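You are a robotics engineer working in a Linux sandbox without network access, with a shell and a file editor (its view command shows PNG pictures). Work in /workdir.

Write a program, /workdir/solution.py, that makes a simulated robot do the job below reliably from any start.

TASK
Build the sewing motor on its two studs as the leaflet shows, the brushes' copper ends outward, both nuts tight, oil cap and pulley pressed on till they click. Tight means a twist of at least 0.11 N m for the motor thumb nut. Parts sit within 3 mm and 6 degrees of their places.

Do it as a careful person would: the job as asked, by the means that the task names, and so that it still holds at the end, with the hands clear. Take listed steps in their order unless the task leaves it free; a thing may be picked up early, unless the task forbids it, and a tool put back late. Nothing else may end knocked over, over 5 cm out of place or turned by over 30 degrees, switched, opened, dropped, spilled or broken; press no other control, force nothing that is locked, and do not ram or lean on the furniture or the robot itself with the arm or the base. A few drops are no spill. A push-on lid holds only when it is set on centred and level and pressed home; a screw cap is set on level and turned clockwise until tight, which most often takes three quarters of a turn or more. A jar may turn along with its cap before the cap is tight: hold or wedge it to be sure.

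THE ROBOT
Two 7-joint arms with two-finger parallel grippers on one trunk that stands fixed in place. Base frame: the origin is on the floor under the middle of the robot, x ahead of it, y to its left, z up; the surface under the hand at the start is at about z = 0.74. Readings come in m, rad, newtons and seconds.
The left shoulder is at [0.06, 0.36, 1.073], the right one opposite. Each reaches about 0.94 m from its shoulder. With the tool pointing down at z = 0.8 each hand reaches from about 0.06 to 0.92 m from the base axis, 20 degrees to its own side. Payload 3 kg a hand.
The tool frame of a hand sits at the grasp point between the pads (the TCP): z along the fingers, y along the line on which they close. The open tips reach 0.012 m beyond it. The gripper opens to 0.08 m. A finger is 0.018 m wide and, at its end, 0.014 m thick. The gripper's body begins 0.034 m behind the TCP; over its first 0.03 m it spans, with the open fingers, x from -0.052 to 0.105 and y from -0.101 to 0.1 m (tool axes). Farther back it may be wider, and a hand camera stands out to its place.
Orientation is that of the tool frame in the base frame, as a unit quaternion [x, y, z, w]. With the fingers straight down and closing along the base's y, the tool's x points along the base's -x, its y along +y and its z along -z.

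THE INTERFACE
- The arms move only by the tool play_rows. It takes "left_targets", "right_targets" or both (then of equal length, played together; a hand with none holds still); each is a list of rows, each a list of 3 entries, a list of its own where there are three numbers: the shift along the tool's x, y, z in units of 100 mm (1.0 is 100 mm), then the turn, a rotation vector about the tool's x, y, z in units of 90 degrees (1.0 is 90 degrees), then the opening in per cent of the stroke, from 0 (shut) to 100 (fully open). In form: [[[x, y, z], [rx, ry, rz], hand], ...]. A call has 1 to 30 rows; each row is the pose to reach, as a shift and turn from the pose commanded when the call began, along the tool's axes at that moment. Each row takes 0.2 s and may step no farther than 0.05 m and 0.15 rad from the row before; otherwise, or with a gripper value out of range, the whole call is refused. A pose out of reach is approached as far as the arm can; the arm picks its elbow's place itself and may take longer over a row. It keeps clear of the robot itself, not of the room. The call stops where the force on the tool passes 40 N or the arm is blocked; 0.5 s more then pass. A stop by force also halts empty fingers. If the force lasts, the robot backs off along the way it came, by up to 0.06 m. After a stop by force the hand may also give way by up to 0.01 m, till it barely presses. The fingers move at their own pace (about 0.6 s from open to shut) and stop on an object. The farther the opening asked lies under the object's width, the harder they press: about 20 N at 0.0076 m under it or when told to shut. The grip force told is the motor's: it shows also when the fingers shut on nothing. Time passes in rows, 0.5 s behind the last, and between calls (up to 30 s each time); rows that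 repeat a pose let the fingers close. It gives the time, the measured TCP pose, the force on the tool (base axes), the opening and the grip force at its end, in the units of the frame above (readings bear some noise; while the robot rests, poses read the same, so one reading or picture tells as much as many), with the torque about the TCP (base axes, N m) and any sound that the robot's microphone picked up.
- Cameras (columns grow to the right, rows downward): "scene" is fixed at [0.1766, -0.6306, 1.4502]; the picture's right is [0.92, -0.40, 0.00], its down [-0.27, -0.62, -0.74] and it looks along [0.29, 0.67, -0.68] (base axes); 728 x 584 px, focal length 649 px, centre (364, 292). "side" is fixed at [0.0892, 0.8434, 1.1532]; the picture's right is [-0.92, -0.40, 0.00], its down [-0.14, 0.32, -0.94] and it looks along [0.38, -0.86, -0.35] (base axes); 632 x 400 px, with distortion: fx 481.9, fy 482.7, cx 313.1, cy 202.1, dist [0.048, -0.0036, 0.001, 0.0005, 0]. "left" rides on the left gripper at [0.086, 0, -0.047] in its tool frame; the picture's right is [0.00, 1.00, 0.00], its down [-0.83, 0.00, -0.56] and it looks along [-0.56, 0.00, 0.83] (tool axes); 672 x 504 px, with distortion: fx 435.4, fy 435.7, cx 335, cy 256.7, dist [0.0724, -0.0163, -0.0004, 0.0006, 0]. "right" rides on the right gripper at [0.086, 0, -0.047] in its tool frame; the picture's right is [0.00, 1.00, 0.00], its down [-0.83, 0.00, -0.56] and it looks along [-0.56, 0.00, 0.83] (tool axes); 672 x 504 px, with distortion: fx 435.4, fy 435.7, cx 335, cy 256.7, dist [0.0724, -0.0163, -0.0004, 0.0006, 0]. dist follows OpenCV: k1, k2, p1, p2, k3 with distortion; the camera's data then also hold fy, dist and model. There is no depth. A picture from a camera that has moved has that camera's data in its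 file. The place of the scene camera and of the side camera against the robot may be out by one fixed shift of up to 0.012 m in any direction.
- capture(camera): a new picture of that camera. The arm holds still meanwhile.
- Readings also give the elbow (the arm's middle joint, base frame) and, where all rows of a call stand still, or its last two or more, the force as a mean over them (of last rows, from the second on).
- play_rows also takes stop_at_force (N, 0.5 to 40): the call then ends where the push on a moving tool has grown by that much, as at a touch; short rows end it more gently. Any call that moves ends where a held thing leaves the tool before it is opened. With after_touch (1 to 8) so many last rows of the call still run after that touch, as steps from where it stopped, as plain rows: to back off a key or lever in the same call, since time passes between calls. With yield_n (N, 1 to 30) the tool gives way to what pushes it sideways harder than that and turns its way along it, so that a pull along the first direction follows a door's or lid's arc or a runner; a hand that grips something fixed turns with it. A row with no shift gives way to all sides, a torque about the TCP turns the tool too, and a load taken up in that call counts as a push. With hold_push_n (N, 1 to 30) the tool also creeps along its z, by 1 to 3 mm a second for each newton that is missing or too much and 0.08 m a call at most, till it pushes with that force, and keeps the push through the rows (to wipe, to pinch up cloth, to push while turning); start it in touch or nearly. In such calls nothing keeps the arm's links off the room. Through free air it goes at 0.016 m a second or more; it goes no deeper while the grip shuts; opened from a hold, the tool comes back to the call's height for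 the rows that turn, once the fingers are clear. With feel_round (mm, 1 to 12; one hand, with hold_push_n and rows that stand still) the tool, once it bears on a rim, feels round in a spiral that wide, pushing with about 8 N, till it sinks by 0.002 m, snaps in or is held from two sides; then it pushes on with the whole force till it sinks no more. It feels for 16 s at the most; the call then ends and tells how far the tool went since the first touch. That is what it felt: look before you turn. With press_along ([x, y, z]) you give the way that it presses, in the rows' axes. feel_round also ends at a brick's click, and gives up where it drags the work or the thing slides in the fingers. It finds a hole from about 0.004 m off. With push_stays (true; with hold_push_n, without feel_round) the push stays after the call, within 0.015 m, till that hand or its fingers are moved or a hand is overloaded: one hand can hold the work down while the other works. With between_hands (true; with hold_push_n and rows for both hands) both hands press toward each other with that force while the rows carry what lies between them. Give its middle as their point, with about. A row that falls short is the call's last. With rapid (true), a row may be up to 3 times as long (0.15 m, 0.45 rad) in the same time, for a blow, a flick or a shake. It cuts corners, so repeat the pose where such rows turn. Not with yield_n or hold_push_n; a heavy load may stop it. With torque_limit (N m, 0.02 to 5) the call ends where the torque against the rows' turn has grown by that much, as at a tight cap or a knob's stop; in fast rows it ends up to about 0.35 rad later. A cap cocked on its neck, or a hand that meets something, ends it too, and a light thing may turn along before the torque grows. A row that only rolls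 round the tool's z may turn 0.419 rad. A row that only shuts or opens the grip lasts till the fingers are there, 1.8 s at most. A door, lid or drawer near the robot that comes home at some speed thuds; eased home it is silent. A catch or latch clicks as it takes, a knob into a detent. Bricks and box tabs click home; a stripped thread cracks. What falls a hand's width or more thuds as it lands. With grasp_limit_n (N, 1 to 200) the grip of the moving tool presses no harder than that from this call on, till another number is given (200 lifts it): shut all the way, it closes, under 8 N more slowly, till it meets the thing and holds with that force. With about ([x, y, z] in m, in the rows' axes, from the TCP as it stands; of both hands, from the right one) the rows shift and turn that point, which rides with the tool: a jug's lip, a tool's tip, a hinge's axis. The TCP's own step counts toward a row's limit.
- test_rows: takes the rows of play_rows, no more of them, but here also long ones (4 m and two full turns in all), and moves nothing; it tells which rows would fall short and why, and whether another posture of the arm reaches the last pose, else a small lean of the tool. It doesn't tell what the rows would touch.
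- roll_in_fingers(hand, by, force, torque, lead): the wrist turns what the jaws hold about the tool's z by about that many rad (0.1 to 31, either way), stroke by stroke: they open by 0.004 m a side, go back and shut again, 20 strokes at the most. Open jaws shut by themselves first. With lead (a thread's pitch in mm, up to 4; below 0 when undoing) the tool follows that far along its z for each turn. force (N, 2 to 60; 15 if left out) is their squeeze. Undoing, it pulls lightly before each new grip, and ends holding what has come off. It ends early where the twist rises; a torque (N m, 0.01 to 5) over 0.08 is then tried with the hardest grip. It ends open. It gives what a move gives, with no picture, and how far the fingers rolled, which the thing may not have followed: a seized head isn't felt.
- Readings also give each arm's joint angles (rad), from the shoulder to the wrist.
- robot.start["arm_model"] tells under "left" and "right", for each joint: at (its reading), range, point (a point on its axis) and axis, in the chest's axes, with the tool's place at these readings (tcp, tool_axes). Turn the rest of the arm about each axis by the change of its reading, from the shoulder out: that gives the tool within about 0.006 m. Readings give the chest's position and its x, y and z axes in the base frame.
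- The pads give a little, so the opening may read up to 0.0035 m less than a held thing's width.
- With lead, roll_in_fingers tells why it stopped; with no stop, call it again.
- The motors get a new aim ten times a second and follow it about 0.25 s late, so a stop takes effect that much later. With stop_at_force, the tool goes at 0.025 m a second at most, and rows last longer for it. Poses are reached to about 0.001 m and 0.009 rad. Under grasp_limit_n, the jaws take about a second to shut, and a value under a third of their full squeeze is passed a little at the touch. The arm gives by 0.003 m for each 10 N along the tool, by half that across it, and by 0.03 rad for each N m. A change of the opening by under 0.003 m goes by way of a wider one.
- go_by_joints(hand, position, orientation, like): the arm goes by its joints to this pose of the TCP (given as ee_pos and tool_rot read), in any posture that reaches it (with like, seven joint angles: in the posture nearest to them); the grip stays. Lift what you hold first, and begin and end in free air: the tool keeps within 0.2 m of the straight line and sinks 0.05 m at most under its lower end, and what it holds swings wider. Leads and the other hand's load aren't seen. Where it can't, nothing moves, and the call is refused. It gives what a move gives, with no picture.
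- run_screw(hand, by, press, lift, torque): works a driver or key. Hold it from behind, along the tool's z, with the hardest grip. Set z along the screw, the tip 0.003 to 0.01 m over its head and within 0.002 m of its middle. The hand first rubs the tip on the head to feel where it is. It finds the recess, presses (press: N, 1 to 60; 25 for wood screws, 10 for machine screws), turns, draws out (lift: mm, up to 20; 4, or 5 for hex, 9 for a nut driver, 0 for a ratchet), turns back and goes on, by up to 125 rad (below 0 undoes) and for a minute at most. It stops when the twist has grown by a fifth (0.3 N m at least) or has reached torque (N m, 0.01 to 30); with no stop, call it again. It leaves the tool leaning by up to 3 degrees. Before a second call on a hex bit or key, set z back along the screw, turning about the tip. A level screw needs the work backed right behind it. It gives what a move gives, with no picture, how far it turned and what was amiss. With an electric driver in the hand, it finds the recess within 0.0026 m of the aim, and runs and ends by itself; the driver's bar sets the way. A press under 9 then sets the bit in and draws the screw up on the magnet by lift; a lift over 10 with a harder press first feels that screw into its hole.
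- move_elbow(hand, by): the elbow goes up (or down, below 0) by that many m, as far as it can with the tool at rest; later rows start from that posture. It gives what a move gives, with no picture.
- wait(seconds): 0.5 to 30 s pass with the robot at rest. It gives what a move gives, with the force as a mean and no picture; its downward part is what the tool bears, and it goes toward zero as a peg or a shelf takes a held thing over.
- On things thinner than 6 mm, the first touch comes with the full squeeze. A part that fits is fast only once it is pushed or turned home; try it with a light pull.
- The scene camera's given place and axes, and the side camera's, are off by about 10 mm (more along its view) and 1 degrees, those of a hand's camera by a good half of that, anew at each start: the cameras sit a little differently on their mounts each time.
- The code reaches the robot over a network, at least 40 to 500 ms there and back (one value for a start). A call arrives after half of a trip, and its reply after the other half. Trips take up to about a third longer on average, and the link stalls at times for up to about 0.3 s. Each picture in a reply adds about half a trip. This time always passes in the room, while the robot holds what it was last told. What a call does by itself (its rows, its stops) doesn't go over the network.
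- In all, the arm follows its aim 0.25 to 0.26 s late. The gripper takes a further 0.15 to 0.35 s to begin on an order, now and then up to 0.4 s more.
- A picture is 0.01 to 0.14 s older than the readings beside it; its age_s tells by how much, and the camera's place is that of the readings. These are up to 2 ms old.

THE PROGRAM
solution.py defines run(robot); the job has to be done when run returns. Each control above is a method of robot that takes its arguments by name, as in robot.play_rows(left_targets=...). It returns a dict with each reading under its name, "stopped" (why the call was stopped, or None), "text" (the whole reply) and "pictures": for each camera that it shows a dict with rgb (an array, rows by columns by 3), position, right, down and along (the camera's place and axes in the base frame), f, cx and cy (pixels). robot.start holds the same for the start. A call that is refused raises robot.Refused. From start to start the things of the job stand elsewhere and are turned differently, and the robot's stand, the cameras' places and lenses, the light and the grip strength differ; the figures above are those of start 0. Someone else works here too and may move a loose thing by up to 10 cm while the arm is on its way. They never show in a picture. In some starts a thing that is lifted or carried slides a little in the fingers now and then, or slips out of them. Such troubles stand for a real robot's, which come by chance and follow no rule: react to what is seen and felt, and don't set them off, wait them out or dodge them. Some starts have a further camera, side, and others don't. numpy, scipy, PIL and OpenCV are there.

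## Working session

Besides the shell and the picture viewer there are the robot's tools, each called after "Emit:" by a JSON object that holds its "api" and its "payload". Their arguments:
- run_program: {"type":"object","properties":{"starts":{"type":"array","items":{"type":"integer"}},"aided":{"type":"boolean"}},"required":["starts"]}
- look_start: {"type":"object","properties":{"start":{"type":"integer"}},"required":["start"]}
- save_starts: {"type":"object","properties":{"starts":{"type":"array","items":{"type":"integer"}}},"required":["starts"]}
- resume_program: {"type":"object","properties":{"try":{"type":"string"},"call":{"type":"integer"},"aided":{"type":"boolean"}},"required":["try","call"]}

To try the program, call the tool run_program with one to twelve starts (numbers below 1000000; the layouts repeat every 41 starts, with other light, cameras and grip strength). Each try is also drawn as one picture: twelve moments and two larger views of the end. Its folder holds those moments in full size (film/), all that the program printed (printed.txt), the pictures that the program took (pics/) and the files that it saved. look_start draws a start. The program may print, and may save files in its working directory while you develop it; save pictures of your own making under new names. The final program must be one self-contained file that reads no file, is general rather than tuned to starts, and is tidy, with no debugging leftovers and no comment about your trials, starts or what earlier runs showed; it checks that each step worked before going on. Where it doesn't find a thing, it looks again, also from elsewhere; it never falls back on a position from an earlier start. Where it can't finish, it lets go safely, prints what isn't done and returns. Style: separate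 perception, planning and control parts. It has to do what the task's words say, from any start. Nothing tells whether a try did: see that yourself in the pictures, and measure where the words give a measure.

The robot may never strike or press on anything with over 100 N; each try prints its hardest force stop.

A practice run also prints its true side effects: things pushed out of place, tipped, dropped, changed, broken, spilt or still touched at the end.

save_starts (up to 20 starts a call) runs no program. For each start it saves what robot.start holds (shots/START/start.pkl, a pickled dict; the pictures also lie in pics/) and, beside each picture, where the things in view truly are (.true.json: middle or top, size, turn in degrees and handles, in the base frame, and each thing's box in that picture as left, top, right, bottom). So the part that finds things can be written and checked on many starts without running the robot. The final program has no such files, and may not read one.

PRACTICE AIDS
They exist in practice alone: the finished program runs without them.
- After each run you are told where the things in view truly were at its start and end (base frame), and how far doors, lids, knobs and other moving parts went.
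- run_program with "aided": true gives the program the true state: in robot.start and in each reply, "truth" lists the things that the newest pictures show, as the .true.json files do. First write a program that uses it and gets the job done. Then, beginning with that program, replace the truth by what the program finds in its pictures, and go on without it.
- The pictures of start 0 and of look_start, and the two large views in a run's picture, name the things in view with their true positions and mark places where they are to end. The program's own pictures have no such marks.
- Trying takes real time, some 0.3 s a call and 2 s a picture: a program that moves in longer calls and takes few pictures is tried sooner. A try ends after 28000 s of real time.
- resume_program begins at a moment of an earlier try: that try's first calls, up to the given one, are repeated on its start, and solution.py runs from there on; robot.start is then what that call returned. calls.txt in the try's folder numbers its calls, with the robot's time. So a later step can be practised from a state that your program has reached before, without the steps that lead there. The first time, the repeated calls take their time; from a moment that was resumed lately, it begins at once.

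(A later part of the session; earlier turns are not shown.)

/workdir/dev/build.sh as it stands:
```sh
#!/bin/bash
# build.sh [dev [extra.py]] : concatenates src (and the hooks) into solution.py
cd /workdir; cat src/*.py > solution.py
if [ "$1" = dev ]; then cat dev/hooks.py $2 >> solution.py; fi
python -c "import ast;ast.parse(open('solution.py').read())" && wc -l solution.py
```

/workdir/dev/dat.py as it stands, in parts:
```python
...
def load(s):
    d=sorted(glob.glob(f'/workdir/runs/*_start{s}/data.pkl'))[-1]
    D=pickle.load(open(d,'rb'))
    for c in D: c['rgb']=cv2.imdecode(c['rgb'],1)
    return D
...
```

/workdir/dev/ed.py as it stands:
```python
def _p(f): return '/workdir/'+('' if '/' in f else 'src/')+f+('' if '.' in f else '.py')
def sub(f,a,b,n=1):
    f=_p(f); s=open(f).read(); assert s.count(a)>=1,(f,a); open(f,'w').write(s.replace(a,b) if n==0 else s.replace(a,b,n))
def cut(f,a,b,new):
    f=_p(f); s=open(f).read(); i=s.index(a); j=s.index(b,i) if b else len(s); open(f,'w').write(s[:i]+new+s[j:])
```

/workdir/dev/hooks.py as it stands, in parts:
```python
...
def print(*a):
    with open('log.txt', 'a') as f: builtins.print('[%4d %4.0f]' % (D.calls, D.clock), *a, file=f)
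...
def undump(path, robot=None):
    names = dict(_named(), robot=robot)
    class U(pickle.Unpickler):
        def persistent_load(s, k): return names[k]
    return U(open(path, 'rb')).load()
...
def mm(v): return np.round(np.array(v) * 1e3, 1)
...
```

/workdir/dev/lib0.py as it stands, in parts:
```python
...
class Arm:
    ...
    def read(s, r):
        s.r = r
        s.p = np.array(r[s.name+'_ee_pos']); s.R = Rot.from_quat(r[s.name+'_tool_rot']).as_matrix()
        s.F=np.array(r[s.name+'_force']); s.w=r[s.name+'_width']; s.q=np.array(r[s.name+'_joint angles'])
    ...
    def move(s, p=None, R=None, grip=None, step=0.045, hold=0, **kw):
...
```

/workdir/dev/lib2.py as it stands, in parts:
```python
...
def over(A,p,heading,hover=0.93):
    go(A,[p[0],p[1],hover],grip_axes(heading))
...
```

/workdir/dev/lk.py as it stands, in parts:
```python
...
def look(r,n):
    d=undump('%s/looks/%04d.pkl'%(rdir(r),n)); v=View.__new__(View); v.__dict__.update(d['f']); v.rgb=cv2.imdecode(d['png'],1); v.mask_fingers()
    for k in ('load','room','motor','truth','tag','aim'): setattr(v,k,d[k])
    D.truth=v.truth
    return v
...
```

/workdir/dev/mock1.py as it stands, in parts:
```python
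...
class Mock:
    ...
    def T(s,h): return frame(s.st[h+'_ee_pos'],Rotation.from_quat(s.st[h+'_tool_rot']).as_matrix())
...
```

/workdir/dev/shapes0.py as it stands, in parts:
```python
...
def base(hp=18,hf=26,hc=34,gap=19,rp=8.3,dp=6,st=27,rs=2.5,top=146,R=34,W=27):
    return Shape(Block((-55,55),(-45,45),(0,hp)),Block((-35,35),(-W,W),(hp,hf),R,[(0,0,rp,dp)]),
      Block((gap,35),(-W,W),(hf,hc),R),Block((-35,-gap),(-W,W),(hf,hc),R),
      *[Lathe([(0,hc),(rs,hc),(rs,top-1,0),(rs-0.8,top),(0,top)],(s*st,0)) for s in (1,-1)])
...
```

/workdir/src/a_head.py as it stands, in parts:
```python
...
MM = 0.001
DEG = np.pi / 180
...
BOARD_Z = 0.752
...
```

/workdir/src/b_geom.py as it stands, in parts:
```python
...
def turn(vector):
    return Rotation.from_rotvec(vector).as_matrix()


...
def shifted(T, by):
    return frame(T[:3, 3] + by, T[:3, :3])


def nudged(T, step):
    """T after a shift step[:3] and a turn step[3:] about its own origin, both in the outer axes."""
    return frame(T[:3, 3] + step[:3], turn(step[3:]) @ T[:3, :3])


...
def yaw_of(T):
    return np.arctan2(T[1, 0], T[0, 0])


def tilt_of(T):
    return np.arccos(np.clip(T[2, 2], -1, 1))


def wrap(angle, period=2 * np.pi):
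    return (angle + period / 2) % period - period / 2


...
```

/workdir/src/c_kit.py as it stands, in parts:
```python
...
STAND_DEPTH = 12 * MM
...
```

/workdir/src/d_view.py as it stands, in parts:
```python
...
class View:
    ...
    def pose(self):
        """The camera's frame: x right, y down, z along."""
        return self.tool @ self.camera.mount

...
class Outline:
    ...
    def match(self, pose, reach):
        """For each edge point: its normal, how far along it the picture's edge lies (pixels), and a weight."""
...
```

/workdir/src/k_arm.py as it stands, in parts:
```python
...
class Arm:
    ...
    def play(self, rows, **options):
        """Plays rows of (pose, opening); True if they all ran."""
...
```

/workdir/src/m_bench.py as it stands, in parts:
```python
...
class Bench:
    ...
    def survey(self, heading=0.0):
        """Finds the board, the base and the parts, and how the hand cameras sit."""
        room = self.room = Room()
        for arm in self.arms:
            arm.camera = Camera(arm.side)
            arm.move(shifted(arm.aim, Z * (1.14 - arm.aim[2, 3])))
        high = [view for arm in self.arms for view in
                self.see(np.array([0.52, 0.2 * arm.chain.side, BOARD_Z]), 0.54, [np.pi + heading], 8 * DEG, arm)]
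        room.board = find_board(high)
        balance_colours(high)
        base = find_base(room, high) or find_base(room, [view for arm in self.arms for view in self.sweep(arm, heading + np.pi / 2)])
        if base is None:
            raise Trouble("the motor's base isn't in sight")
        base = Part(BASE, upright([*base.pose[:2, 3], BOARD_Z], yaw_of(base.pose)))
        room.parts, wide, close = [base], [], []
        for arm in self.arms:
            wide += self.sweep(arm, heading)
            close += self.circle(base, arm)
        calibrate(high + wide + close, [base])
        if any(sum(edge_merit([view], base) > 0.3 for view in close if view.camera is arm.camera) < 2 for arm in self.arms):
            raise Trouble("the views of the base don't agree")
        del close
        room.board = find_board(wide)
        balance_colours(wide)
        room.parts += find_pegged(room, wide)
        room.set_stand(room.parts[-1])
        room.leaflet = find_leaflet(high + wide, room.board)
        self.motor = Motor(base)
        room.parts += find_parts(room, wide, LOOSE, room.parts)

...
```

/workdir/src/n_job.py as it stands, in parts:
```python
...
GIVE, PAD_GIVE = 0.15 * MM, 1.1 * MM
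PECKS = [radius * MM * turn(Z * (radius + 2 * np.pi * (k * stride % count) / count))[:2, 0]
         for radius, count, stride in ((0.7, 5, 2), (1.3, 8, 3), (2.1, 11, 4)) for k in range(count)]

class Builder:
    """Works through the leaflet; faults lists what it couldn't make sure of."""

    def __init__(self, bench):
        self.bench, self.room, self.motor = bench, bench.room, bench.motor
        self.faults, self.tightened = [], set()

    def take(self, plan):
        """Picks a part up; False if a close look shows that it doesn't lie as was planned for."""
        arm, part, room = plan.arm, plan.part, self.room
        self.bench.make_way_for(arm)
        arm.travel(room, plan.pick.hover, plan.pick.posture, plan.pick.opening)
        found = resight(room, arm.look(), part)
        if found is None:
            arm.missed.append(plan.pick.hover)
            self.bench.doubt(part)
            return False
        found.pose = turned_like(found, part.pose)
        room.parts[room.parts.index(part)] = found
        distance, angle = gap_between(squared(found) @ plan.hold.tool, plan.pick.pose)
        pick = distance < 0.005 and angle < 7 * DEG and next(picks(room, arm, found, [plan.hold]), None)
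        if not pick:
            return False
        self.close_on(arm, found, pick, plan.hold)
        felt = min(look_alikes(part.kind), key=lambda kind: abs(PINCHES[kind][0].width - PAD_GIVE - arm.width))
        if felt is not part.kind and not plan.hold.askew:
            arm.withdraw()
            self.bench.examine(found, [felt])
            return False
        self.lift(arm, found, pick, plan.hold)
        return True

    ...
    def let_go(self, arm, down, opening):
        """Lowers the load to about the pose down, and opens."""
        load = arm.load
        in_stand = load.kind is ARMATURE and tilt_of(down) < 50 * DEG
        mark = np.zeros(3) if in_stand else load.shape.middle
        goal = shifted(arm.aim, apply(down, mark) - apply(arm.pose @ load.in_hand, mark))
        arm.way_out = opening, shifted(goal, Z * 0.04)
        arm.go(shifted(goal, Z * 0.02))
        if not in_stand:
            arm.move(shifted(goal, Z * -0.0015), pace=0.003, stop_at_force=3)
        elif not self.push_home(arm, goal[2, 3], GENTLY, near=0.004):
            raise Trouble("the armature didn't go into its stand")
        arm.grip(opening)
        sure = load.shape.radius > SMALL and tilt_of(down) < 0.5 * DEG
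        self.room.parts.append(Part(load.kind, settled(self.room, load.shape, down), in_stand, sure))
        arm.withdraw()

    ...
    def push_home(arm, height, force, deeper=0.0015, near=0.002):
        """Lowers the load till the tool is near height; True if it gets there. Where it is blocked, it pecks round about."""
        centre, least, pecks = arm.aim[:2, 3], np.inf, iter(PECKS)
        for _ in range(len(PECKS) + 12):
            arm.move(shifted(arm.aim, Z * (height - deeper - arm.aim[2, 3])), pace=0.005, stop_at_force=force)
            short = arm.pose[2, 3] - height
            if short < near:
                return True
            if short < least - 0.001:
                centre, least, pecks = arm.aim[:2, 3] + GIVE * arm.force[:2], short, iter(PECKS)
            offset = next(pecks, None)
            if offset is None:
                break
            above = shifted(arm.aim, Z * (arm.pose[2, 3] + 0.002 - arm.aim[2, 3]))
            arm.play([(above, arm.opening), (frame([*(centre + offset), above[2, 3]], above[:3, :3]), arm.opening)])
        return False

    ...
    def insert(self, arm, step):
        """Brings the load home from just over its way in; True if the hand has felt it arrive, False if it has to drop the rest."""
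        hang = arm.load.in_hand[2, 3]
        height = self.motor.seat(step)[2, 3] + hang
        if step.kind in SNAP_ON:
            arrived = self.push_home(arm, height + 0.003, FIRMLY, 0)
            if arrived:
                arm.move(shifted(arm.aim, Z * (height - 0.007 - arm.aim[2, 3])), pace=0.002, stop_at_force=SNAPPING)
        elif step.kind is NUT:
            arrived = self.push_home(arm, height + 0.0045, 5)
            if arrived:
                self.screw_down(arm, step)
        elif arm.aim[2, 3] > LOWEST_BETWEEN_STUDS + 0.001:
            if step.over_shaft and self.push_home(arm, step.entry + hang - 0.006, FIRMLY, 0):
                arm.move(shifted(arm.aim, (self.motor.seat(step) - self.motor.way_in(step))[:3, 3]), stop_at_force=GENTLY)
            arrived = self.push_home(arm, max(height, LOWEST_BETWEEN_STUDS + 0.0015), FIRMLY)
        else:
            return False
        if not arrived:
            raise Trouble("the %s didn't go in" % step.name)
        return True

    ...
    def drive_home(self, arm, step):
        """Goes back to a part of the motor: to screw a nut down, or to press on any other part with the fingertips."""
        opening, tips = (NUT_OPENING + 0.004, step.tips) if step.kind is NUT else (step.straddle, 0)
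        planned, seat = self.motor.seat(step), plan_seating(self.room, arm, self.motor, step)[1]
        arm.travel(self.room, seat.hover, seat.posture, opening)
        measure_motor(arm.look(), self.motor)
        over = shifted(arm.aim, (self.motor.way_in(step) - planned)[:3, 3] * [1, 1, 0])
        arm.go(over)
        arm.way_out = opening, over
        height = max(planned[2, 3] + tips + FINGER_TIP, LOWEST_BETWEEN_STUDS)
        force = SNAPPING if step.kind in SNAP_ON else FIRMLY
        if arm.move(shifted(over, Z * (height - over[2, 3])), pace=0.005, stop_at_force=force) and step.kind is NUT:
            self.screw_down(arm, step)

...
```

```bash
cd /workdir; export OMP_NUM_THREADS=1 OPENBLAS_NUM_THREADS=1; cat > dev/t51.py <<'EOF'
exec(open('/workdir/dev/lk.py').read().split("if __name__")[0])
import re
for d in sorted(glob.glob('/workdir/runs/03[67]_*')):
    r=os.path.basename(d); L=open(d+'/log.txt').read().split('\n')
    if not os.path.exists(d+'/state') or not os.path.exists(d+'/looks'): continue
    s0=min(int(f[:-4]) for f in os.listdir(d+'/state'))
    try: b=undump('%s/state/%d.pkl'%(d,s0))
    except Exception as e: continue
    y0=yaw_of(b.motor.base.pose); p0=b.motor.base.pose[:2,3]
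    step=None;last=None
    for l in L:
        m=re.match(r'\[ *(\d+) .*== (.*) real',l)
        if m: step=m.group(2);last=None
        m=re.match(r'\[ *(\d+) .*miss\(tool\)',l)
        if m: last=int(m.group(1))
        m=re.match(r'\[ *(\d+) .*pushed (\w+) in (\d+)',l)
        if m and step in('brush plate','field stack','upper shield') and last:
            try: v=look(r,last)
            except Exception: continue
            P=v.tool@v.load.in_hand
            if P[2,3]>BOARD_Z+0.155: continue
            e0=wrap(yaw_of(P)-y0,np.pi)/DEG; e1=wrap(yaw_of(P)-yaw_of(v.motor.base.pose),np.pi)/DEG
            print(r,'%-13s pecks %2d  load-survey yaw %5.2f  load-prev measure %5.2f  pose-aim %5.2f  inhand %5.2f tilt %.1f xy-survey %s'%(step,int(m.group(3))//2,e0,e1,wrap(yaw_of(v.tool)-yaw_of(v.aim))/DEG,wrap(yaw_of(P)-yaw_of(v.tool),np.pi)/DEG,tilt_of(P)/DEG,mm((np.r_[P[:2,3]-p0,0])@v.tool[:3,:3])[:2]))
EOF
python dev/t51.py | sort -k5 -n
```

```text
036_start155 brush plate   pecks  0  load-survey yaw -0.02  load-prev measure  0.10  pose-aim  0.07  inhand  0.02 tilt 0.0 xy-survey [-0.3 -0.7]
036_start167 upper shield  pecks  0  load-survey yaw -0.72  load-prev measure  0.48  pose-aim -0.05  inhand  0.20 tilt 0.1 xy-survey [-0.6 -0.5]
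036_start168 brush plate   pecks  0  load-survey yaw  0.10  load-prev measure  0.04  pose-aim  0.04  inhand  0.00 tilt 0.2 xy-survey [ 0.5 -0.1]
036_start168 upper shield  pecks  0  load-survey yaw  0.16  load-prev measure  0.21  pose-aim  0.12  inhand  0.03 tilt 0.2 xy-survey [0.1 0.2]
036_start183 brush plate   pecks  0  load-survey yaw -0.37  load-prev measure -0.15  pose-aim -0.15  inhand -0.00 tilt 0.2 xy-survey [0.1 0.5]
036_start183 field stack   pecks  0  load-survey yaw -0.58  load-prev measure  0.18  pose-aim  0.05  inhand  0.13 tilt 0.3 xy-survey [-0.5 -0.2]
036_start184 brush plate   pecks  0  load-survey yaw -0.16  load-prev measure  0.32  pose-aim -0.02  inhand -0.04 tilt 0.1 xy-survey [0.1 0.2]
037_start208 upper shield  pecks  0  load-survey yaw  0.29  load-prev measure -0.22  pose-aim -0.03  inhand -0.03 tilt 0.4 xy-survey [ 0.4 -0.2]
037_start209 field stack   pecks  0  load-survey yaw  0.11  load-prev measure -0.10  pose-aim -0.14  inhand  0.03 tilt 0.2 xy-survey [0.1 0.5]
037_start218 brush plate   pecks  0  load-survey yaw -0.08  load-prev measure  0.00  pose-aim -0.17  inhand  0.05 tilt 0.2 xy-survey [ 0.2 -0.5]
037_start220 upper shield  pecks  0  load-survey yaw  0.28  load-prev measure  0.01  pose-aim -0.03  inhand  0.03 tilt 0.3 xy-survey [ 0.9 -0.2]
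037_start223 brush plate   pecks  0  load-survey yaw -0.20  load-prev measure -0.25  pose-aim -0.20  inhand -0.01 tilt 0.1 xy-survey [0.1 0.2]
037_start223 upper shield  pecks  0  load-survey yaw  0.15  load-prev measure -0.00  pose-aim -0.21  inhand  0.16 tilt 0.2 xy-survey [-0.2  0.1]
037_start225 brush plate   pecks  0  load-survey yaw  0.04  load-prev measure  0.13  pose-aim  0.16  inhand -0.02 tilt 0.1 xy-survey [ 0.3 -0. ]
037_start226 brush plate   pecks  0  load-survey yaw  4.24  load-prev measure -0.09  pose-aim -0.10  inhand  0.02 tilt 0.4 xy-survey [ 3.8 -5.3]
037_start227 brush plate   pecks  0  load-survey yaw -0.21  load-prev measure -0.12  pose-aim -0.11  inhand -0.01 tilt 0.2 xy-survey [ 0. -0.]
037_start238 brush plate   pecks  0  load-survey yaw -0.33  load-prev measure  0.12  pose-aim -0.14  inhand -0.00 tilt 0.1 xy-survey [-0.  -0.3]
037_start238 field stack   pecks  0  load-survey yaw -0.60  load-prev measure -0.00  pose-aim -0.01  inhand  0.01 tilt 0.2 xy-survey [0.4 0.1]
037_start238 upper shield  pecks  0  load-survey yaw -0.70  load-prev measure -0.06  pose-aim -0.07  inhand  0.01 tilt 0.3 xy-survey [-0.4 -0.5]
037_start241 brush plate   pecks  0  load-survey yaw  0.25  load-prev measure  0.20  pose-aim  0.21  inhand -0.02 tilt 0.1 xy-survey [0.1 0.1]
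037_start241 field stack   pecks  0  load-survey yaw -0.05  load-prev measure  0.21  pose-aim -0.00  inhand  0.01 tilt 0.4 xy-survey [0.4 0.2]
037_start241 upper shield  pecks  0  load-survey yaw -0.95  load-prev measure  0.51  pose-aim  0.15  inhand -0.00 tilt 0.2 xy-survey [-0.1 -0.4]
036_start126 upper shield  pecks  1  load-survey yaw  0.49  load-prev measure -0.01  pose-aim  0.10  inhand -0.02 tilt 0.1 xy-survey [-0.3 -0. ]
037_start208 field stack   pecks  1  load-survey yaw  0.46  load-prev measure -0.12  pose-aim -0.13  inhand  0.02 tilt 0.3 xy-survey [-0.7  0.4]
037_start209 brush plate   pecks  1  load-survey yaw -0.08  load-prev measure -0.12  pose-aim -0.07  inhand -0.01 tilt 0.3 xy-survey [-0.  -0.6]
037_start212 brush plate   pecks  1  load-survey yaw -0.21  load-prev measure -0.00  pose-aim -0.10  inhand  0.02 tilt 0.2 xy-survey [-0.1 -0.3]
037_start212 upper shield  pecks  1  load-survey yaw  0.14  load-prev measure  0.20  pose-aim  0.18  inhand  0.02 tilt 0.0 xy-survey [ 0.  -0.2]
037_start220 brush plate   pecks  1  load-survey yaw -0.39  load-prev measure  0.27  pose-aim -0.13  inhand -0.02 tilt 0.2 xy-survey [ 0.1 -0.7]
037_start226 upper shield  pecks  1  load-survey yaw  5.17  load-prev measure -0.30  pose-aim -0.17  inhand  0.04 tilt 0.2 xy-survey [-3.7  5.7]
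036_start128 field stack   pecks  2  load-survey yaw -0.54  load-prev measure  0.02  pose-aim -0.02  inhand  0.05 tilt 0.1 xy-survey [-0.7 -0. ]
036_start168 field stack   pecks  2  load-survey yaw  0.29  load-prev measure  0.16  pose-aim  0.03  inhand  0.13 tilt 1.1 xy-survey [-0.4 -0.1]
036_start183 upper shield  pecks  2  load-survey yaw -0.60  load-prev measure  0.22  pose-aim -0.06  inhand -0.01 tilt 0.2 xy-survey [ 0.2 -0.1]
037_start223 field stack   pecks  2  load-survey yaw -0.32  load-prev measure -0.16  pose-aim -0.22  inhand -0.04 tilt 0.3 xy-survey [-0.8 -0.2]
037_start226 field stack   pecks  2  load-survey yaw  4.22  load-prev measure  0.40  pose-aim -0.28  inhand  0.04 tilt 0.3 xy-survey [-3.2  4.5]
036_start128 brush plate   pecks  3  load-survey yaw -0.01  load-prev measure  0.06  pose-aim  0.09  inhand  0.00 tilt 0.3 xy-survey [-0.4 -0.4]
036_start167 field stack   pecks  3  load-survey yaw  0.37  load-prev measure  1.26  pose-aim  0.23  inhand  0.07 tilt 0.6 xy-survey [-0.1 -0.2]
036_start128 upper shield  pecks  4  load-survey yaw  0.83  load-prev measure  0.54  pose-aim  0.20  inhand  0.01 tilt 0.2 xy-survey [0.2 0. ]
036_start155 upper shield  pecks  4  load-survey yaw  0.56  load-prev measure  0.41  pose-aim -0.05  inhand  0.00 tilt 0.2 xy-survey [-0.1  0.3]
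036_start167 brush plate   pecks  4  load-survey yaw  0.24  load-prev measure  0.04  pose-aim  0.08  inhand  0.03 tilt 0.2 xy-survey [-0.2 -0.1]
037_start209 upper shield  pecks  4  load-survey yaw  0.06  load-prev measure -0.14  pose-aim -0.10  inhand  0.00 tilt 0.2 xy-survey [-0.1  0.5]
037_start212 field stack   pecks  4  load-survey yaw  0.70  load-prev measure  0.24  pose-aim  0.17  inhand  0.07 tilt 0.7 xy-survey [-0.3 -0.2]
037_start225 field stack   pecks  4  load-survey yaw -1.00  load-prev measure -0.02  pose-aim -0.11  inhand  0.04 tilt 0.3 xy-survey [0.3 0.1]
037_start227 field stack   pecks  4  load-survey yaw -0.29  load-prev measure  0.41  pose-aim -0.12  inhand -0.00 tilt 0.2 xy-survey [ 1.6 -0.1]
036_start126 brush plate   pecks  5  load-survey yaw -0.30  load-prev measure -0.48  pose-aim -0.19  inhand  0.01 tilt 0.3 xy-survey [-0.2  0. ]
037_start220 field stack   pecks  5  load-survey yaw -0.18  load-prev measure -0.22  pose-aim -0.28  inhand  0.06 tilt 0.6 xy-survey [-0.3 -0. ]
036_start155 field stack   pecks  8  load-survey yaw -0.88  load-prev measure  0.16  pose-aim -0.13  inhand  0.01 tilt 0.2 xy-survey [ 0.  -0.7]
037_start218 field stack   pecks  8  load-survey yaw  0.16  load-prev measure -0.04  pose-aim -0.01  inhand -0.03 tilt 0.2 xy-survey [-0.4 -0. ]
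037_start218 upper shield  pecks  8  load-survey yaw  0.34  load-prev measure  1.05  pose-aim  0.01  inhand  0.17 tilt 0.1 xy-survey [-0.9  0.1]
037_start227 upper shield  pecks 10  load-survey yaw  1.11  load-prev measure  0.21  pose-aim  0.16  inhand  0.01 tilt 0.2 xy-survey [1.  0.2]
037_start208 brush plate   pecks 11  load-survey yaw  0.27  load-prev measure  0.37  pose-aim  0.29  inhand  0.01 tilt 0.1 xy-survey [ 0.5 -0.5]
037_start225 upper shield  pecks 19  load-survey yaw -0.89  load-prev measure  0.03  pose-aim  0.04  inhand -0.01 tilt 0.3 xy-survey [-0.1 -0. ]
036_start126 field stack   pecks 20  load-survey yaw -0.79  load-prev measure -0.06  pose-aim -0.09  inhand  0.03 tilt 0.5 xy-survey [-0.2 -0.4]
037_start225 field stack   pecks 24  load-survey yaw -0.46  load-prev measure  0.32  pose-aim  0.31  inhand  0.01 tilt 0.1 xy-survey [-0.1  0. ]
```

```bash
cd /workdir; grep -n "STAND_DEPTH *[=,]" src/*.py | head -3; cat src/a_head.py; sed -n '1,/^class Step/p' src/c_kit.py
```

```text
src/c_kit.py:18:STAND_DEPTH = 12 * MM
"""Builds the sewing motor on its two studs, in the order of the leaflet.

Sections: geometry (frames and part shapes), perception (pictures, finding and measuring parts),
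planning (reach and clearance), control (arm moves) and the job itself.
Lengths are in metres; the part drawings are in millimetres.
"""
import functools
import heapq
import itertools

import cv2
import numpy as np
from scipy import ndimage, optimize
from scipy.spatial.transform import Rotation

MM = 0.001
DEG = np.pi / 180
TABLE_Z = 0.740
BOARD_Z = 0.752
X, Y, Z = np.eye(3)


class Trouble(Exception):
    """A step went wrong in a way that a new attempt may cure; round place, things may no longer lie as they did."""

    def __init__(self, text, place=None):
        super().__init__(text)
        self.place = place


class Slipped(Trouble):
    """A held part has left the fingers."""


def first(options):
    return next(filter(None, options), None)


# ======================================================================================
# The hand, the bench and the parts
# ======================================================================================

FULL_OPENING, FINGER_TIP = 0.08, 0.012
BOARD_HALF = np.array([0.153, 0.399])
BOARD_GREEN = np.array([88, 120, 95])
LEAFLET_HALF, LEAFLET_LEAN, LEAFLET_TOP = 0.2125, 22 * DEG, 1.02
BIN_FRONT, BIN_SIDE, BIN_TOP = 0.075, 0.405, 0.8005
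TABLE_FRONT, TABLE_HALF = -0.2, 0.8
SHOULDERS = np.array([[0.06, 0.36], [0.06, -0.36]])
STUD = 26.5
STUD_TOP = BOARD_Z + 0.146
LOWEST_BETWEEN_STUDS = BOARD_Z + 0.0585
STROKE = 100 * DEG
STAND_DEPTH = 12 * MM

# Each colour is a line between two tints (log red / green, log blue / green), from shade to shine.
PALETTE = {"board": [(-0.33, -0.24), (-0.26, -0.18)], "table": [(0.17, -0.25), (0.27, -0.36)],
           "dark": [(0.02, 0.02), (-0.12, -0.08)], "steel": [(0.02, 0.02), (-0.14, -0.1)],
           "cream": [(0, -0.03), (0.05, -0.16)], "brass": [(0.02, -0.3), (0.5, -1.15)],
           "resin": [(0.15, -0.03), (0.6, -0.28)], "copper": [(0.36, -0.36), (0.65, -0.85)],
           "red": [(0.55, -0.05), (1, -0.1)], "blue": [(-0.14, 0.22), (-0.35, 0.55)]}


def hand_boxes(opening, load=None):
    """The hand and its load (points) as boxes in the tool frame (n x 2 x 3); the first three are a finger, and y counts both ways."""
    if load is not None:
        return np.vstack([hand_boxes(opening), [[load.min(0) * [1, 0, 1], [load[:, 0].max(), np.abs(load[:, 1]).max(), load[:, 2].max()]]]])
    h = opening / 2 / MM
    return MM * np.array([[(-9.5, h, -5), (9.5, h + 14.5, 12.2)],
                          [(-10.5, h, -14), (10.5, h + 20.5, -5)],
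                          [(-12, h, -34), (12, h + 26, -14)],
                          [(-23, 0, -90), (23, 104, -32)],
                          [(-55, 0, -85), (-23, 19, -42)],
                          [(78, 0, -95), (108, 17, -50)],
                          [(60, 0, -95), (114, 17, -60)],
                          [(23, 0, -105), (60, 9, -74)],
                          [(-39, 0, -110), (39, 39, -86)],
                          [(-52, 0, -200), (52, 52, -104)]])


def box_corners(boxes):
    picks = np.array(list(itertools.product((0, 1), repeat=3)))
    corners = np.where(picks, boxes[:, None, 1], boxes[:, None, 0]).reshape(-1, 3)
    return np.vstack([corners, corners * [1, -1, 1]])


def housing(z, x=(-35, 35), bores=(), inset=0.0):
    """A slice of the motor's outline: a disc with two flats."""
    return Block(x, (inset - 26.9, 26.9 - inset), z, 33.9 - inset, bores)


def cheeks(z, gap, hole=None):
    return [housing(z, sorted((s * gap, s * 35)), [(s * STUD, 0, hole, z[1] - z[0])] if hole else []) for s in (1, -1)]


def bores(middle, depth):
    return [(0, 0, middle, depth), (STUD, 0, 3.15, depth), (-STUD, 0, 3.15, depth)]


def tube(outer, inner, height):
    return Lathe([(inner, 0), (outer, 0), (outer, height), (inner, height)])


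def brush_holder(s):
    return ([Block(sorted((t * 3.8, t * 5.8)), sorted((s * 9.8, s * 27)), (2.7, 6.7)) for t in (1, -1)]
            + [Block((-3.8, 3.8), sorted((s * 25.3, s * 27)), (2.7, 6.7)),
               Block((-3.8, 3.8), sorted((s * 9.8, s * 11.2)), (2.7, 5.2))])


def coil(s):
    return [Block(sorted((t * 8, t * 14)), sorted((s * 16, s * 22)), (41.5, 47.5), plain=True) for t in (1, -1)] + [
        Block((-8, 8), sorted((s * 19.5, s * 24.5)), (41.5, 47.5), plain=True)]


UP, DOWN = np.eye(3), turn(Y * np.pi)
ON_X, ON_X_TOO, ON_Y = turn(Y * np.pi / 2), turn(Y * -np.pi / 2), turn(X * -np.pi / 2)


class Kind:
    """A sort of part: its shape and colours, the ways it may lie, and the turn after which it looks the same."""

    def __init__(self, name, solids, colours, rests=(UP,), period=0.0):
        self.name, self.shape, self.colours, self.rests, self.period = name, Shape(*solids), colours, rests, period


BASE = Kind("motor base", [Block((-54.3, 54.3), (-44.3, 44.3), (0.3, 21.6)), housing((21.6, 31.6), bores=[(0, 0, 8.5, 6.1)]),
                           *cheeks((31.6, 41.8), 19.2),
                           *[Lathe([(0, 41.8), (2.4, 41.8), (2.4, 144.8, 0), (1.6, 146), (0, 146)], (x, 0))
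                             for x in (STUD, -STUD)]], ["dark", "steel"], period=np.pi)
BUSH = Kind("bearing bush", [Lathe([(3.9, 2.2), (4.85, 0), (7, 0), (7.95, 1.1), (7.95, 12.9), (7, 14), (4.85, 14), (3.9, 11.8)])],
            ["brass"], (UP, ON_X))
WICK = Kind("oil wick", [tube(14, 8.5, 6.8)], ["cream"])
PLATE = Kind("brush plate", [housing((0, 2.7), bores=[(0, 0, 9.4, 2.7)]), *cheeks((2.7, 15.9), 19.1, 3),
                             *brush_holder(1), *brush_holder(-1)], ["resin", "brass"], (UP, DOWN, ON_Y), np.pi)
BRUSH = Kind("carbon brush", [Block((-2.9, 2.9), (5.2, 7.9), (0, 11.8)),
                              Prism([(5.2, 0), (5.2, 11.8), (-7.8, 11.8), (-7.8, 3.3), (-5.3, 3.3), (-5.3, 0)], 2.9)],
             ["dark", "copper"], (UP, ON_X, ON_X_TOO, DOWN), 2 * np.pi)
COPPER_END = MM * np.array([(x, 6.55, z) for x in (-1.5, 0, 1.5) for z in (-0.1, 11.9)]
                           + [(x, 6.55, z) for x in (-3, 3) for z in (4, 6, 8, 10)])
FIELD = Kind("field stack", [housing((0, 41.5), bores=bores(18.3, 41.5)), *coil(1), *coil(-1)], ["dark", "copper"],
             (UP, ON_Y), np.pi)
ARMATURE = Kind("armature", [Lathe([(0, 0), (1.9, 0), (3.1, 1.5, 0), (3.1, 12), (5.2, 12), (7.8, 18.9), (7.8, 30), (15.4, 34, 0),
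                                    (16.9, 38), (16.9, 67), (13.3, 73.2, 0), (5.4, 75), (5.4, 78), (3.1, 78), (3.1, 120.5, 0),
                                    (1.9, 122), (0, 122)])], ["dark", "steel", "copper"], (ON_X,))
FAN = Kind("fan", [Lathe([(3.4, 0), (19.8, 0, 0), (19.8, 0.9), (6.45, 0.9, 0), (6.45, 8.5), (3.4, 8.5)])], ["cream"], (UP, DOWN))
WASHER = Kind("thrust washer", [tube(7.95, 3.4, 3.5)], ["red"])
SHIELD = Kind("upper shield", [housing((19.2, 24.6), bores=bores(8.7, 5.4), inset=0.3), *cheeks((0, 19.2), 20.8)], ["dark"],
              (UP, DOWN, ON_Y), np.pi)
CAP = Kind("oil cap", [Lathe([(15.4, 0), (16.9, 0), (16.9, 7.5), (16, 10), (4, 10), (4, 8.5), (15.4, 8.5)])], ["steel"],
           (UP, DOWN, ON_X))
SLEEVE = Kind("stud sleeve", [tube(5.85, 2.85, 9.9)], ["blue"], (UP, ON_X))
NUT = Kind("thumb nut", [Lathe([(2.75, 0.8, 0), (3.4, 0), (5.35, 0), (5.35, 4.9), (8.9, 4.9), (8.9, 12.8), (7.9, 13.9), (2.75, 13.9)])],
           ["brass"], (UP, DOWN, ON_X))
PULLEY = Kind("pulley", [Lathe([(0, 11, 0), (3.2, 11, 0), (3.2, 1.2), (4.3, 0), (10.95, 0), (10.95, 2), (6.85, 5), (6.85, 7.1, 0),
                                (10.95, 10), (10.95, 14.2), (9.5, 15.8), (0, 15.8)])], ["steel"], (UP, DOWN, ON_X))
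STAND = Kind("armature stand", [Lathe([(3.8, 0), (20, 0), (20, 14), (3.8, 14)])], ["table"])
EMPTY_PEG = Kind("empty peg", [Lathe([(0, 0), (12, 0), (12, 9), (3, 9), (3, 20), (0, 20)])], ["table"])

# What sits on the board's own pegs: where, and how high its underside is (board frame, mm).
PEGS = [(FAN, (-15, -125, 6)), (WASHER, (-15, -195, 9)), (WICK, (-95, 186, 6)), (WICK, (-95, -186, 6)),
        (SLEEVE, (-95, -250, 4)), (SLEEVE, (-95, -310, 4)), (STAND, (40, 255, 0))]
LOOSE = [FIELD, PLATE, SHIELD, ARMATURE, CAP, PULLEY, NUT, NUT, BUSH, BUSH, BRUSH, BRUSH]


def look_alikes(kind):
    return next((group for group in ([BUSH, NUT], [CAP, PULLEY]) if kind in group), [kind])


class Part:
    """One thing of a kind, with its pose in the base frame. Unless it is sure, it needs a closer look before it is taken."""

    def __init__(self, kind, pose, on_peg=False, sure=False):
        self.kind, self.shape, self.pose, self.on_peg = kind, kind.shape, pose, on_peg
        self.merit, self.sure = 0.0, sure or on_peg

    @property
    def middle(self):
        return apply(self.pose, self.shape.middle)

    @property
    def top(self):
        return apply(self.pose, self.shape.points)[:, 2].max()

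    @property
    def footprint(self):
        """How far it reaches from its middle, seen from above."""
        return np.linalg.norm((apply(self.pose, self.shape.points) - self.middle)[:, :2], axis=1).max()


def turned_like(part, pose):
    """A part's pose, turned about its own axis as near to the given one as its symmetry allows."""
    change, period = yaw_of(inverse(part.pose) @ pose), part.kind.period
    return part.pose @ upright((0, 0, 0), np.round(change / period) * period if period else change)


class Step:
```

```bash
cd /workdir; export OMP_NUM_THREADS=1 OPENBLAS_NUM_THREADS=1; python - <<'EOF'
exec(open('/workdir/dev/ed.py').read())
cut('n_job','PECKS = [','\n\nclass Builder','''# Where a blocked part is tried next: rings of places round the first one (mm), some with a twist to either side (degrees).
PECKS = [np.r_[radius * MM * turn(Z * (radius + 2 * np.pi * (k * stride % count) / count)) @ X, Z * twist * DEG * (-1) ** k]
         for radius, count, stride, twist in ((0.7, 5, 2, 0), (0.5, 5, 2, 0.9), (1.3, 8, 3, 0), (1.0, 7, 2, 0.9), (2.1, 11, 4, 0))
         for k in range(count)]
''')
cut('n_job','        centre, least, pecks = arm.aim[:2, 3], np.inf','        return False\n\n    def sight_motor','''        centre, least, pecks = arm.aim, np.inf, iter(PECKS)
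        for _ in range(len(PECKS) + 12):
            arm.move(at_height(arm.aim, height - deeper), pace=0.005, stop_at_force=force)
            short = arm.pose[2, 3] - height
            if short < near:
                return True
            if short < least - 0.001:
                centre, least, pecks = shifted(arm.aim, GIVE * arm.force), short, iter(PECKS)
            peck, above = next(pecks, None), arm.pose[2, 3] + 0.002
            if peck is None:
                break
            arm.play([(at_height(pose, above), arm.opening) for pose in (arm.aim, nudged(centre, peck))])
''')
sub('n_job','GENTLY, near=0.004)','GENTLY, near=0.55 * STAND_DEPTH)')
sub('n_job','arm.move(shifted(arm.aim, Z * (height - 0.007 - arm.aim[2, 3])), pace','arm.move(at_height(arm.aim, height - 0.007), pace')
sub('n_job','arm.move(shifted(over, Z * (height - over[2, 3])), pace','arm.move(at_height(over, height), pace')
sub('m_bench','arm.move(shifted(arm.aim, Z * (1.14 - arm.aim[2, 3])))','arm.move(at_height(arm.aim, 1.14))')
EOF
sed -n 1,110p src/b_geom.py
```

```text
# ======================================================================================
# Geometry: frames
# ======================================================================================

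def unit(v):
    v = np.asarray(v, float)
    return v / np.maximum(np.linalg.norm(v, axis=-1, keepdims=True), 1e-12)


def turn(vector):
    return Rotation.from_rotvec(vector).as_matrix()


def turn_vector(R):
    return Rotation.from_matrix(R).as_rotvec()


def frame(p=(0, 0, 0), R=None):
    T = np.eye(4)
    T[:3, 3] = p
    if R is not None:
        T[:3, :3] = R
    return T


def upright(p, yaw=0.0):
    return frame(p, turn(Z * yaw))


def inverse(T):
    return frame(-T[:3, :3].T @ T[:3, 3], T[:3, :3].T)


def apply(T, points):
    return np.asarray(points) @ T[:3, :3].T + T[:3, 3]


def shifted(T, by):
    return frame(T[:3, 3] + by, T[:3, :3])


def nudged(T, step):
    """T after a shift step[:3] and a turn step[3:] about its own origin, both in the outer axes."""
    return frame(T[:3, 3] + step[:3], turn(step[3:]) @ T[:3, :3])


def gap_between(A, B):
    """Distance and angle between two frames."""
    return (np.linalg.norm(A[:3, 3] - B[:3, 3]), np.linalg.norm(turn_vector(A[:3, :3].T @ B[:3, :3])))


def yaw_of(T):
    return np.arctan2(T[1, 0], T[0, 0])


def tilt_of(T):
    return np.arccos(np.clip(T[2, 2], -1, 1))


def wrap(angle, period=2 * np.pi):
    return (angle + period / 2) % period - period / 2


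def swing(a, b):
    """The smallest turn that takes direction a to direction b."""
    a, b = unit(a), unit(b)
    axis = np.cross(a, b)
    if np.linalg.norm(axis) < 1e-9 and a @ b < 0:
        return turn(np.pi * unit(np.cross(a, X if abs(a[0]) < 0.9 else Y)))
    return turn(unit(axis) * np.arctan2(np.linalg.norm(axis), a @ b))


def in_polygon(polygon, x, y):
    inside = np.zeros(np.shape(x), bool)
    for (x0, y0), (x1, y1) in zip(polygon, np.roll(polygon, -1, axis=0)):
        if y0 != y1:
            inside ^= ((y0 > y) != (y1 > y)) & (x < x0 + (y - y0) * (x1 - x0) / (y1 - y0))
    return inside


# ======================================================================================
# Geometry: solids, drawn in millimetres
# ======================================================================================

def line_edge(a, b, pitch=1.5):
    """Points along a straight edge, each with its direction (n x 6)."""
    a, b = np.array(a, float), np.array(b, float)
    n = max(2, int(np.linalg.norm(b - a) / pitch))
    return np.c_[a + np.outer((np.arange(n) + 0.5) / n, b - a), np.tile(unit(b - a), (n, 1))]


def ring_edge(radius, z, at=(0, 0), pitch=1.5):
    n = max(20, int(2 * np.pi * radius / pitch))
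    a = (np.arange(n) + 0.5) * 2 * np.pi / n
    return np.c_[at[0] + radius * np.cos(a), at[1] + radius * np.sin(a), np.full(n, z), -np.sin(a), np.cos(a), 0 * a]


def limb_edges(a, b, at, eye):
    """The two outlines, seen from eye, of the cone between the profile points a and b (radius, z)."""
    (r0, z0), (r1, z1) = a, b
    if abs(z1 - z0) < 2:
        return []
    d = eye[:2] - at
    cosine = (r0 + (r1 - r0) * (eye[2] - z0) / (z1 - z0)) / max(np.linalg.norm(d), 1e-9)
    if abs(cosine) >= 1:
        return []
    angles = np.arctan2(d[1], d[0]) + np.arccos(cosine) * np.array([1, -1])
    return [line_edge([at[0] + r0 * np.cos(t), at[1] + r0 * np.sin(t), z0],
```

```bash
cd /workdir; export OMP_NUM_THREADS=1 OPENBLAS_NUM_THREADS=1; python - <<'EOF'
exec(open('/workdir/dev/ed.py').read())
sub('b_geom','def nudged(T, step):','''def at_height(T, z):
    return shifted(T, Z * (z - T[2, 3]))


def nudged(T, step):''')
EOF
bash dev/build.sh dev; cat src/*.py >/tmp/final.py; python dev/names.py /tmp/final.py; cat dev/mock1.py | head -60; time python dev/mock1.py 45 2>&1 | tail -8; df -h /workdir | tail -1
```

```text
2946 solution.py
undefined []
unused ['run']
attrs set, never read set()
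plan_shift unused {'down'}
edges unused {'eye'}
# control-flow test: perfect arms, stubbed perception, random troubles
exec(open('/workdir/dev/t12.py').read().split("if __name__")[0])
import random,traceback
P=float(os.environ.get('P',0.06))
def luck(p=1): return random.random()<P*p
class Mock:
    class Refused(Exception): pass
    def __init__(s):
        s.start=pickle.load(open('/workdir/shots/0/start.pkl','rb')); s.st=dict(s.start); s.n=0; s.want=0.02; s.strokes=0
        s.C={h:Chain(s.start['arm_model'][h],np.array(s.start['chest position'])) for h in ('left','right')}
    def T(s,h): return frame(s.st[h+'_ee_pos'],Rotation.from_quat(s.st[h+'_tool_rot']).as_matrix())
    def set(s,h,T,q):
        Q,ok=s.C[h].solve(T[None],np.array([q]),ease=0.2)
        if not ok[0]: T=s.C[h].tools(Q)[0]
        s.st[h+'_ee_pos']=T[:3,3]; s.st[h+'_tool_rot']=Rotation.from_matrix(T[:3,:3]).as_quat(); s.st[h+'_joint angles']=Q[0]
    def play_rows(s,**kw):
        h='left' if 'left_targets' in kw else 'right'; rows=kw[h+'_targets']; r=rows[-1]; s.n+=1; s.st['stopped']=None; s.st['text']=''
        assert 1<=len(rows)<=30; prev=np.eye(4)
        for x in rows:
            T=frame(np.array(x[0])*0.1,turn(np.array(x[1])*np.pi/2)); d,a=gap_between(prev,T); v=turn_vector(prev[:3,:3].T@T[:3,:3])
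            assert d<=0.05 and a<=(0.419 if np.hypot(*v[:2])<0.02 and d<0.002 else 0.15),(d,a,v); prev=T
        if kw.get('stop_at_force',0)>4 and luck(): s.st['stopped']='force'; r=rows[len(rows)//2]
        if kw.get('stop_at_force',0)>20 and not luck(3): s.st['text']='heard: snap'
        if 'torque_limit' in kw:
            s.strokes+=1
            if s.strokes>4 and not luck(2): s.st['stopped']='torque'; r=rows[0]
        s.set(h,s.T(h)@frame(np.array(r[0])*0.1,turn(np.array(r[1])*np.pi/2)),s.st[h+'_joint angles'])
        w=r[2]*0.0008
        s.st[h+'_width']=w if w>0 else (s.want if s.st[h+'_width']>0 else 0)
        return s.st
    def go_by_joints(s,hand,position,orientation,like):
        s.n+=1; s.st['stopped']=None; s.set(hand,frame(position,Rotation.from_quat(orientation).as_matrix()),like)
        if luck(0.3) and any(a.load for a in bench.arms if a.side==hand):
            s.st[hand+'_width']=0; a=[a for a in bench.arms if a.load][0]; lost.append(a.load.kind)
        return s.st
    def wait(s,seconds): return s.st
    def capture(s,camera): return dict(pictures=s.start['pictures'])
class V:
    def __init__(s,pic,cam,tcp,w): s.tool=[a for a in bench.arms if a.camera is cam][0].pose; s.eye=(s.tool@CAMERA_MOUNT)[:3,3]
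View=V
def resight(room,view,part):
    if luck(0.5): lost.append(part.kind); return None
    p=Part(part.kind,part.pose,part.on_peg,part.sure); p.merit=0.6; return p
def identify(room,views,kinds,part):
    if luck(3) or not kinds: return None
    p=Part(part.kind if part.kind in kinds else kinds[0],part.pose); p.merit=0.4 if luck(5) else 0.6; return p
def measure_gripped(view,part,askew): return inverse(view.tool)@part.pose
def measure_load(view,load,screens=()): return frame(Z*0.003,turn(Y*0.1))@load.in_hand if luck(0.5) else load.in_hand
def measure_motor(view,motor,load=None): return not luck()
def measure_plate(*a): pass
def measure_shaft(*a): pass
def find_base(room,views,known=()): return bench.motor.base
def measure_seated(view,motor,step):
    p=Part(step.kind,shifted(motor.seat(step),Z*0.004*luck(5))); p.merit=0.1 if luck(3) else 0.5; return p
def refresh(self,views,thorough=False):
    for kind in set(s.kind for s in STEPS):
        if sum(s.kind is kind for s in STEPS[len(self.motor.parts)-1:])>len(self.loose(kind)) and not luck(6):
            p=Part(kind,np.eye(4)); sp=free_spots(self.room,p,self.motor,self.arms)
            p.pose=self.room.rest_pose(kind.shape,turn(Z*random.random()*6)@random.choice(kind.rests),random.choice(sp)); p.merit=0.5; self.room.parts.append(p); print('   refound',kind.name,round(tilt_of(p.pose)/DEG))
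Bench.refresh=refresh
==== 45
lower wick: the fingers didn't get round the oil wick
   refound armature 90
upper shield: the upper shield has slid in the fingers
   refound upper shield 0
pulley: the fingers didn't get round the pulley
The motor is built.
45 calls 597 18s
/dev/vda        252G  4.8G   77G   6% /
real	0m18.721s
user	0m18.611s
sys	0m0.068s
```

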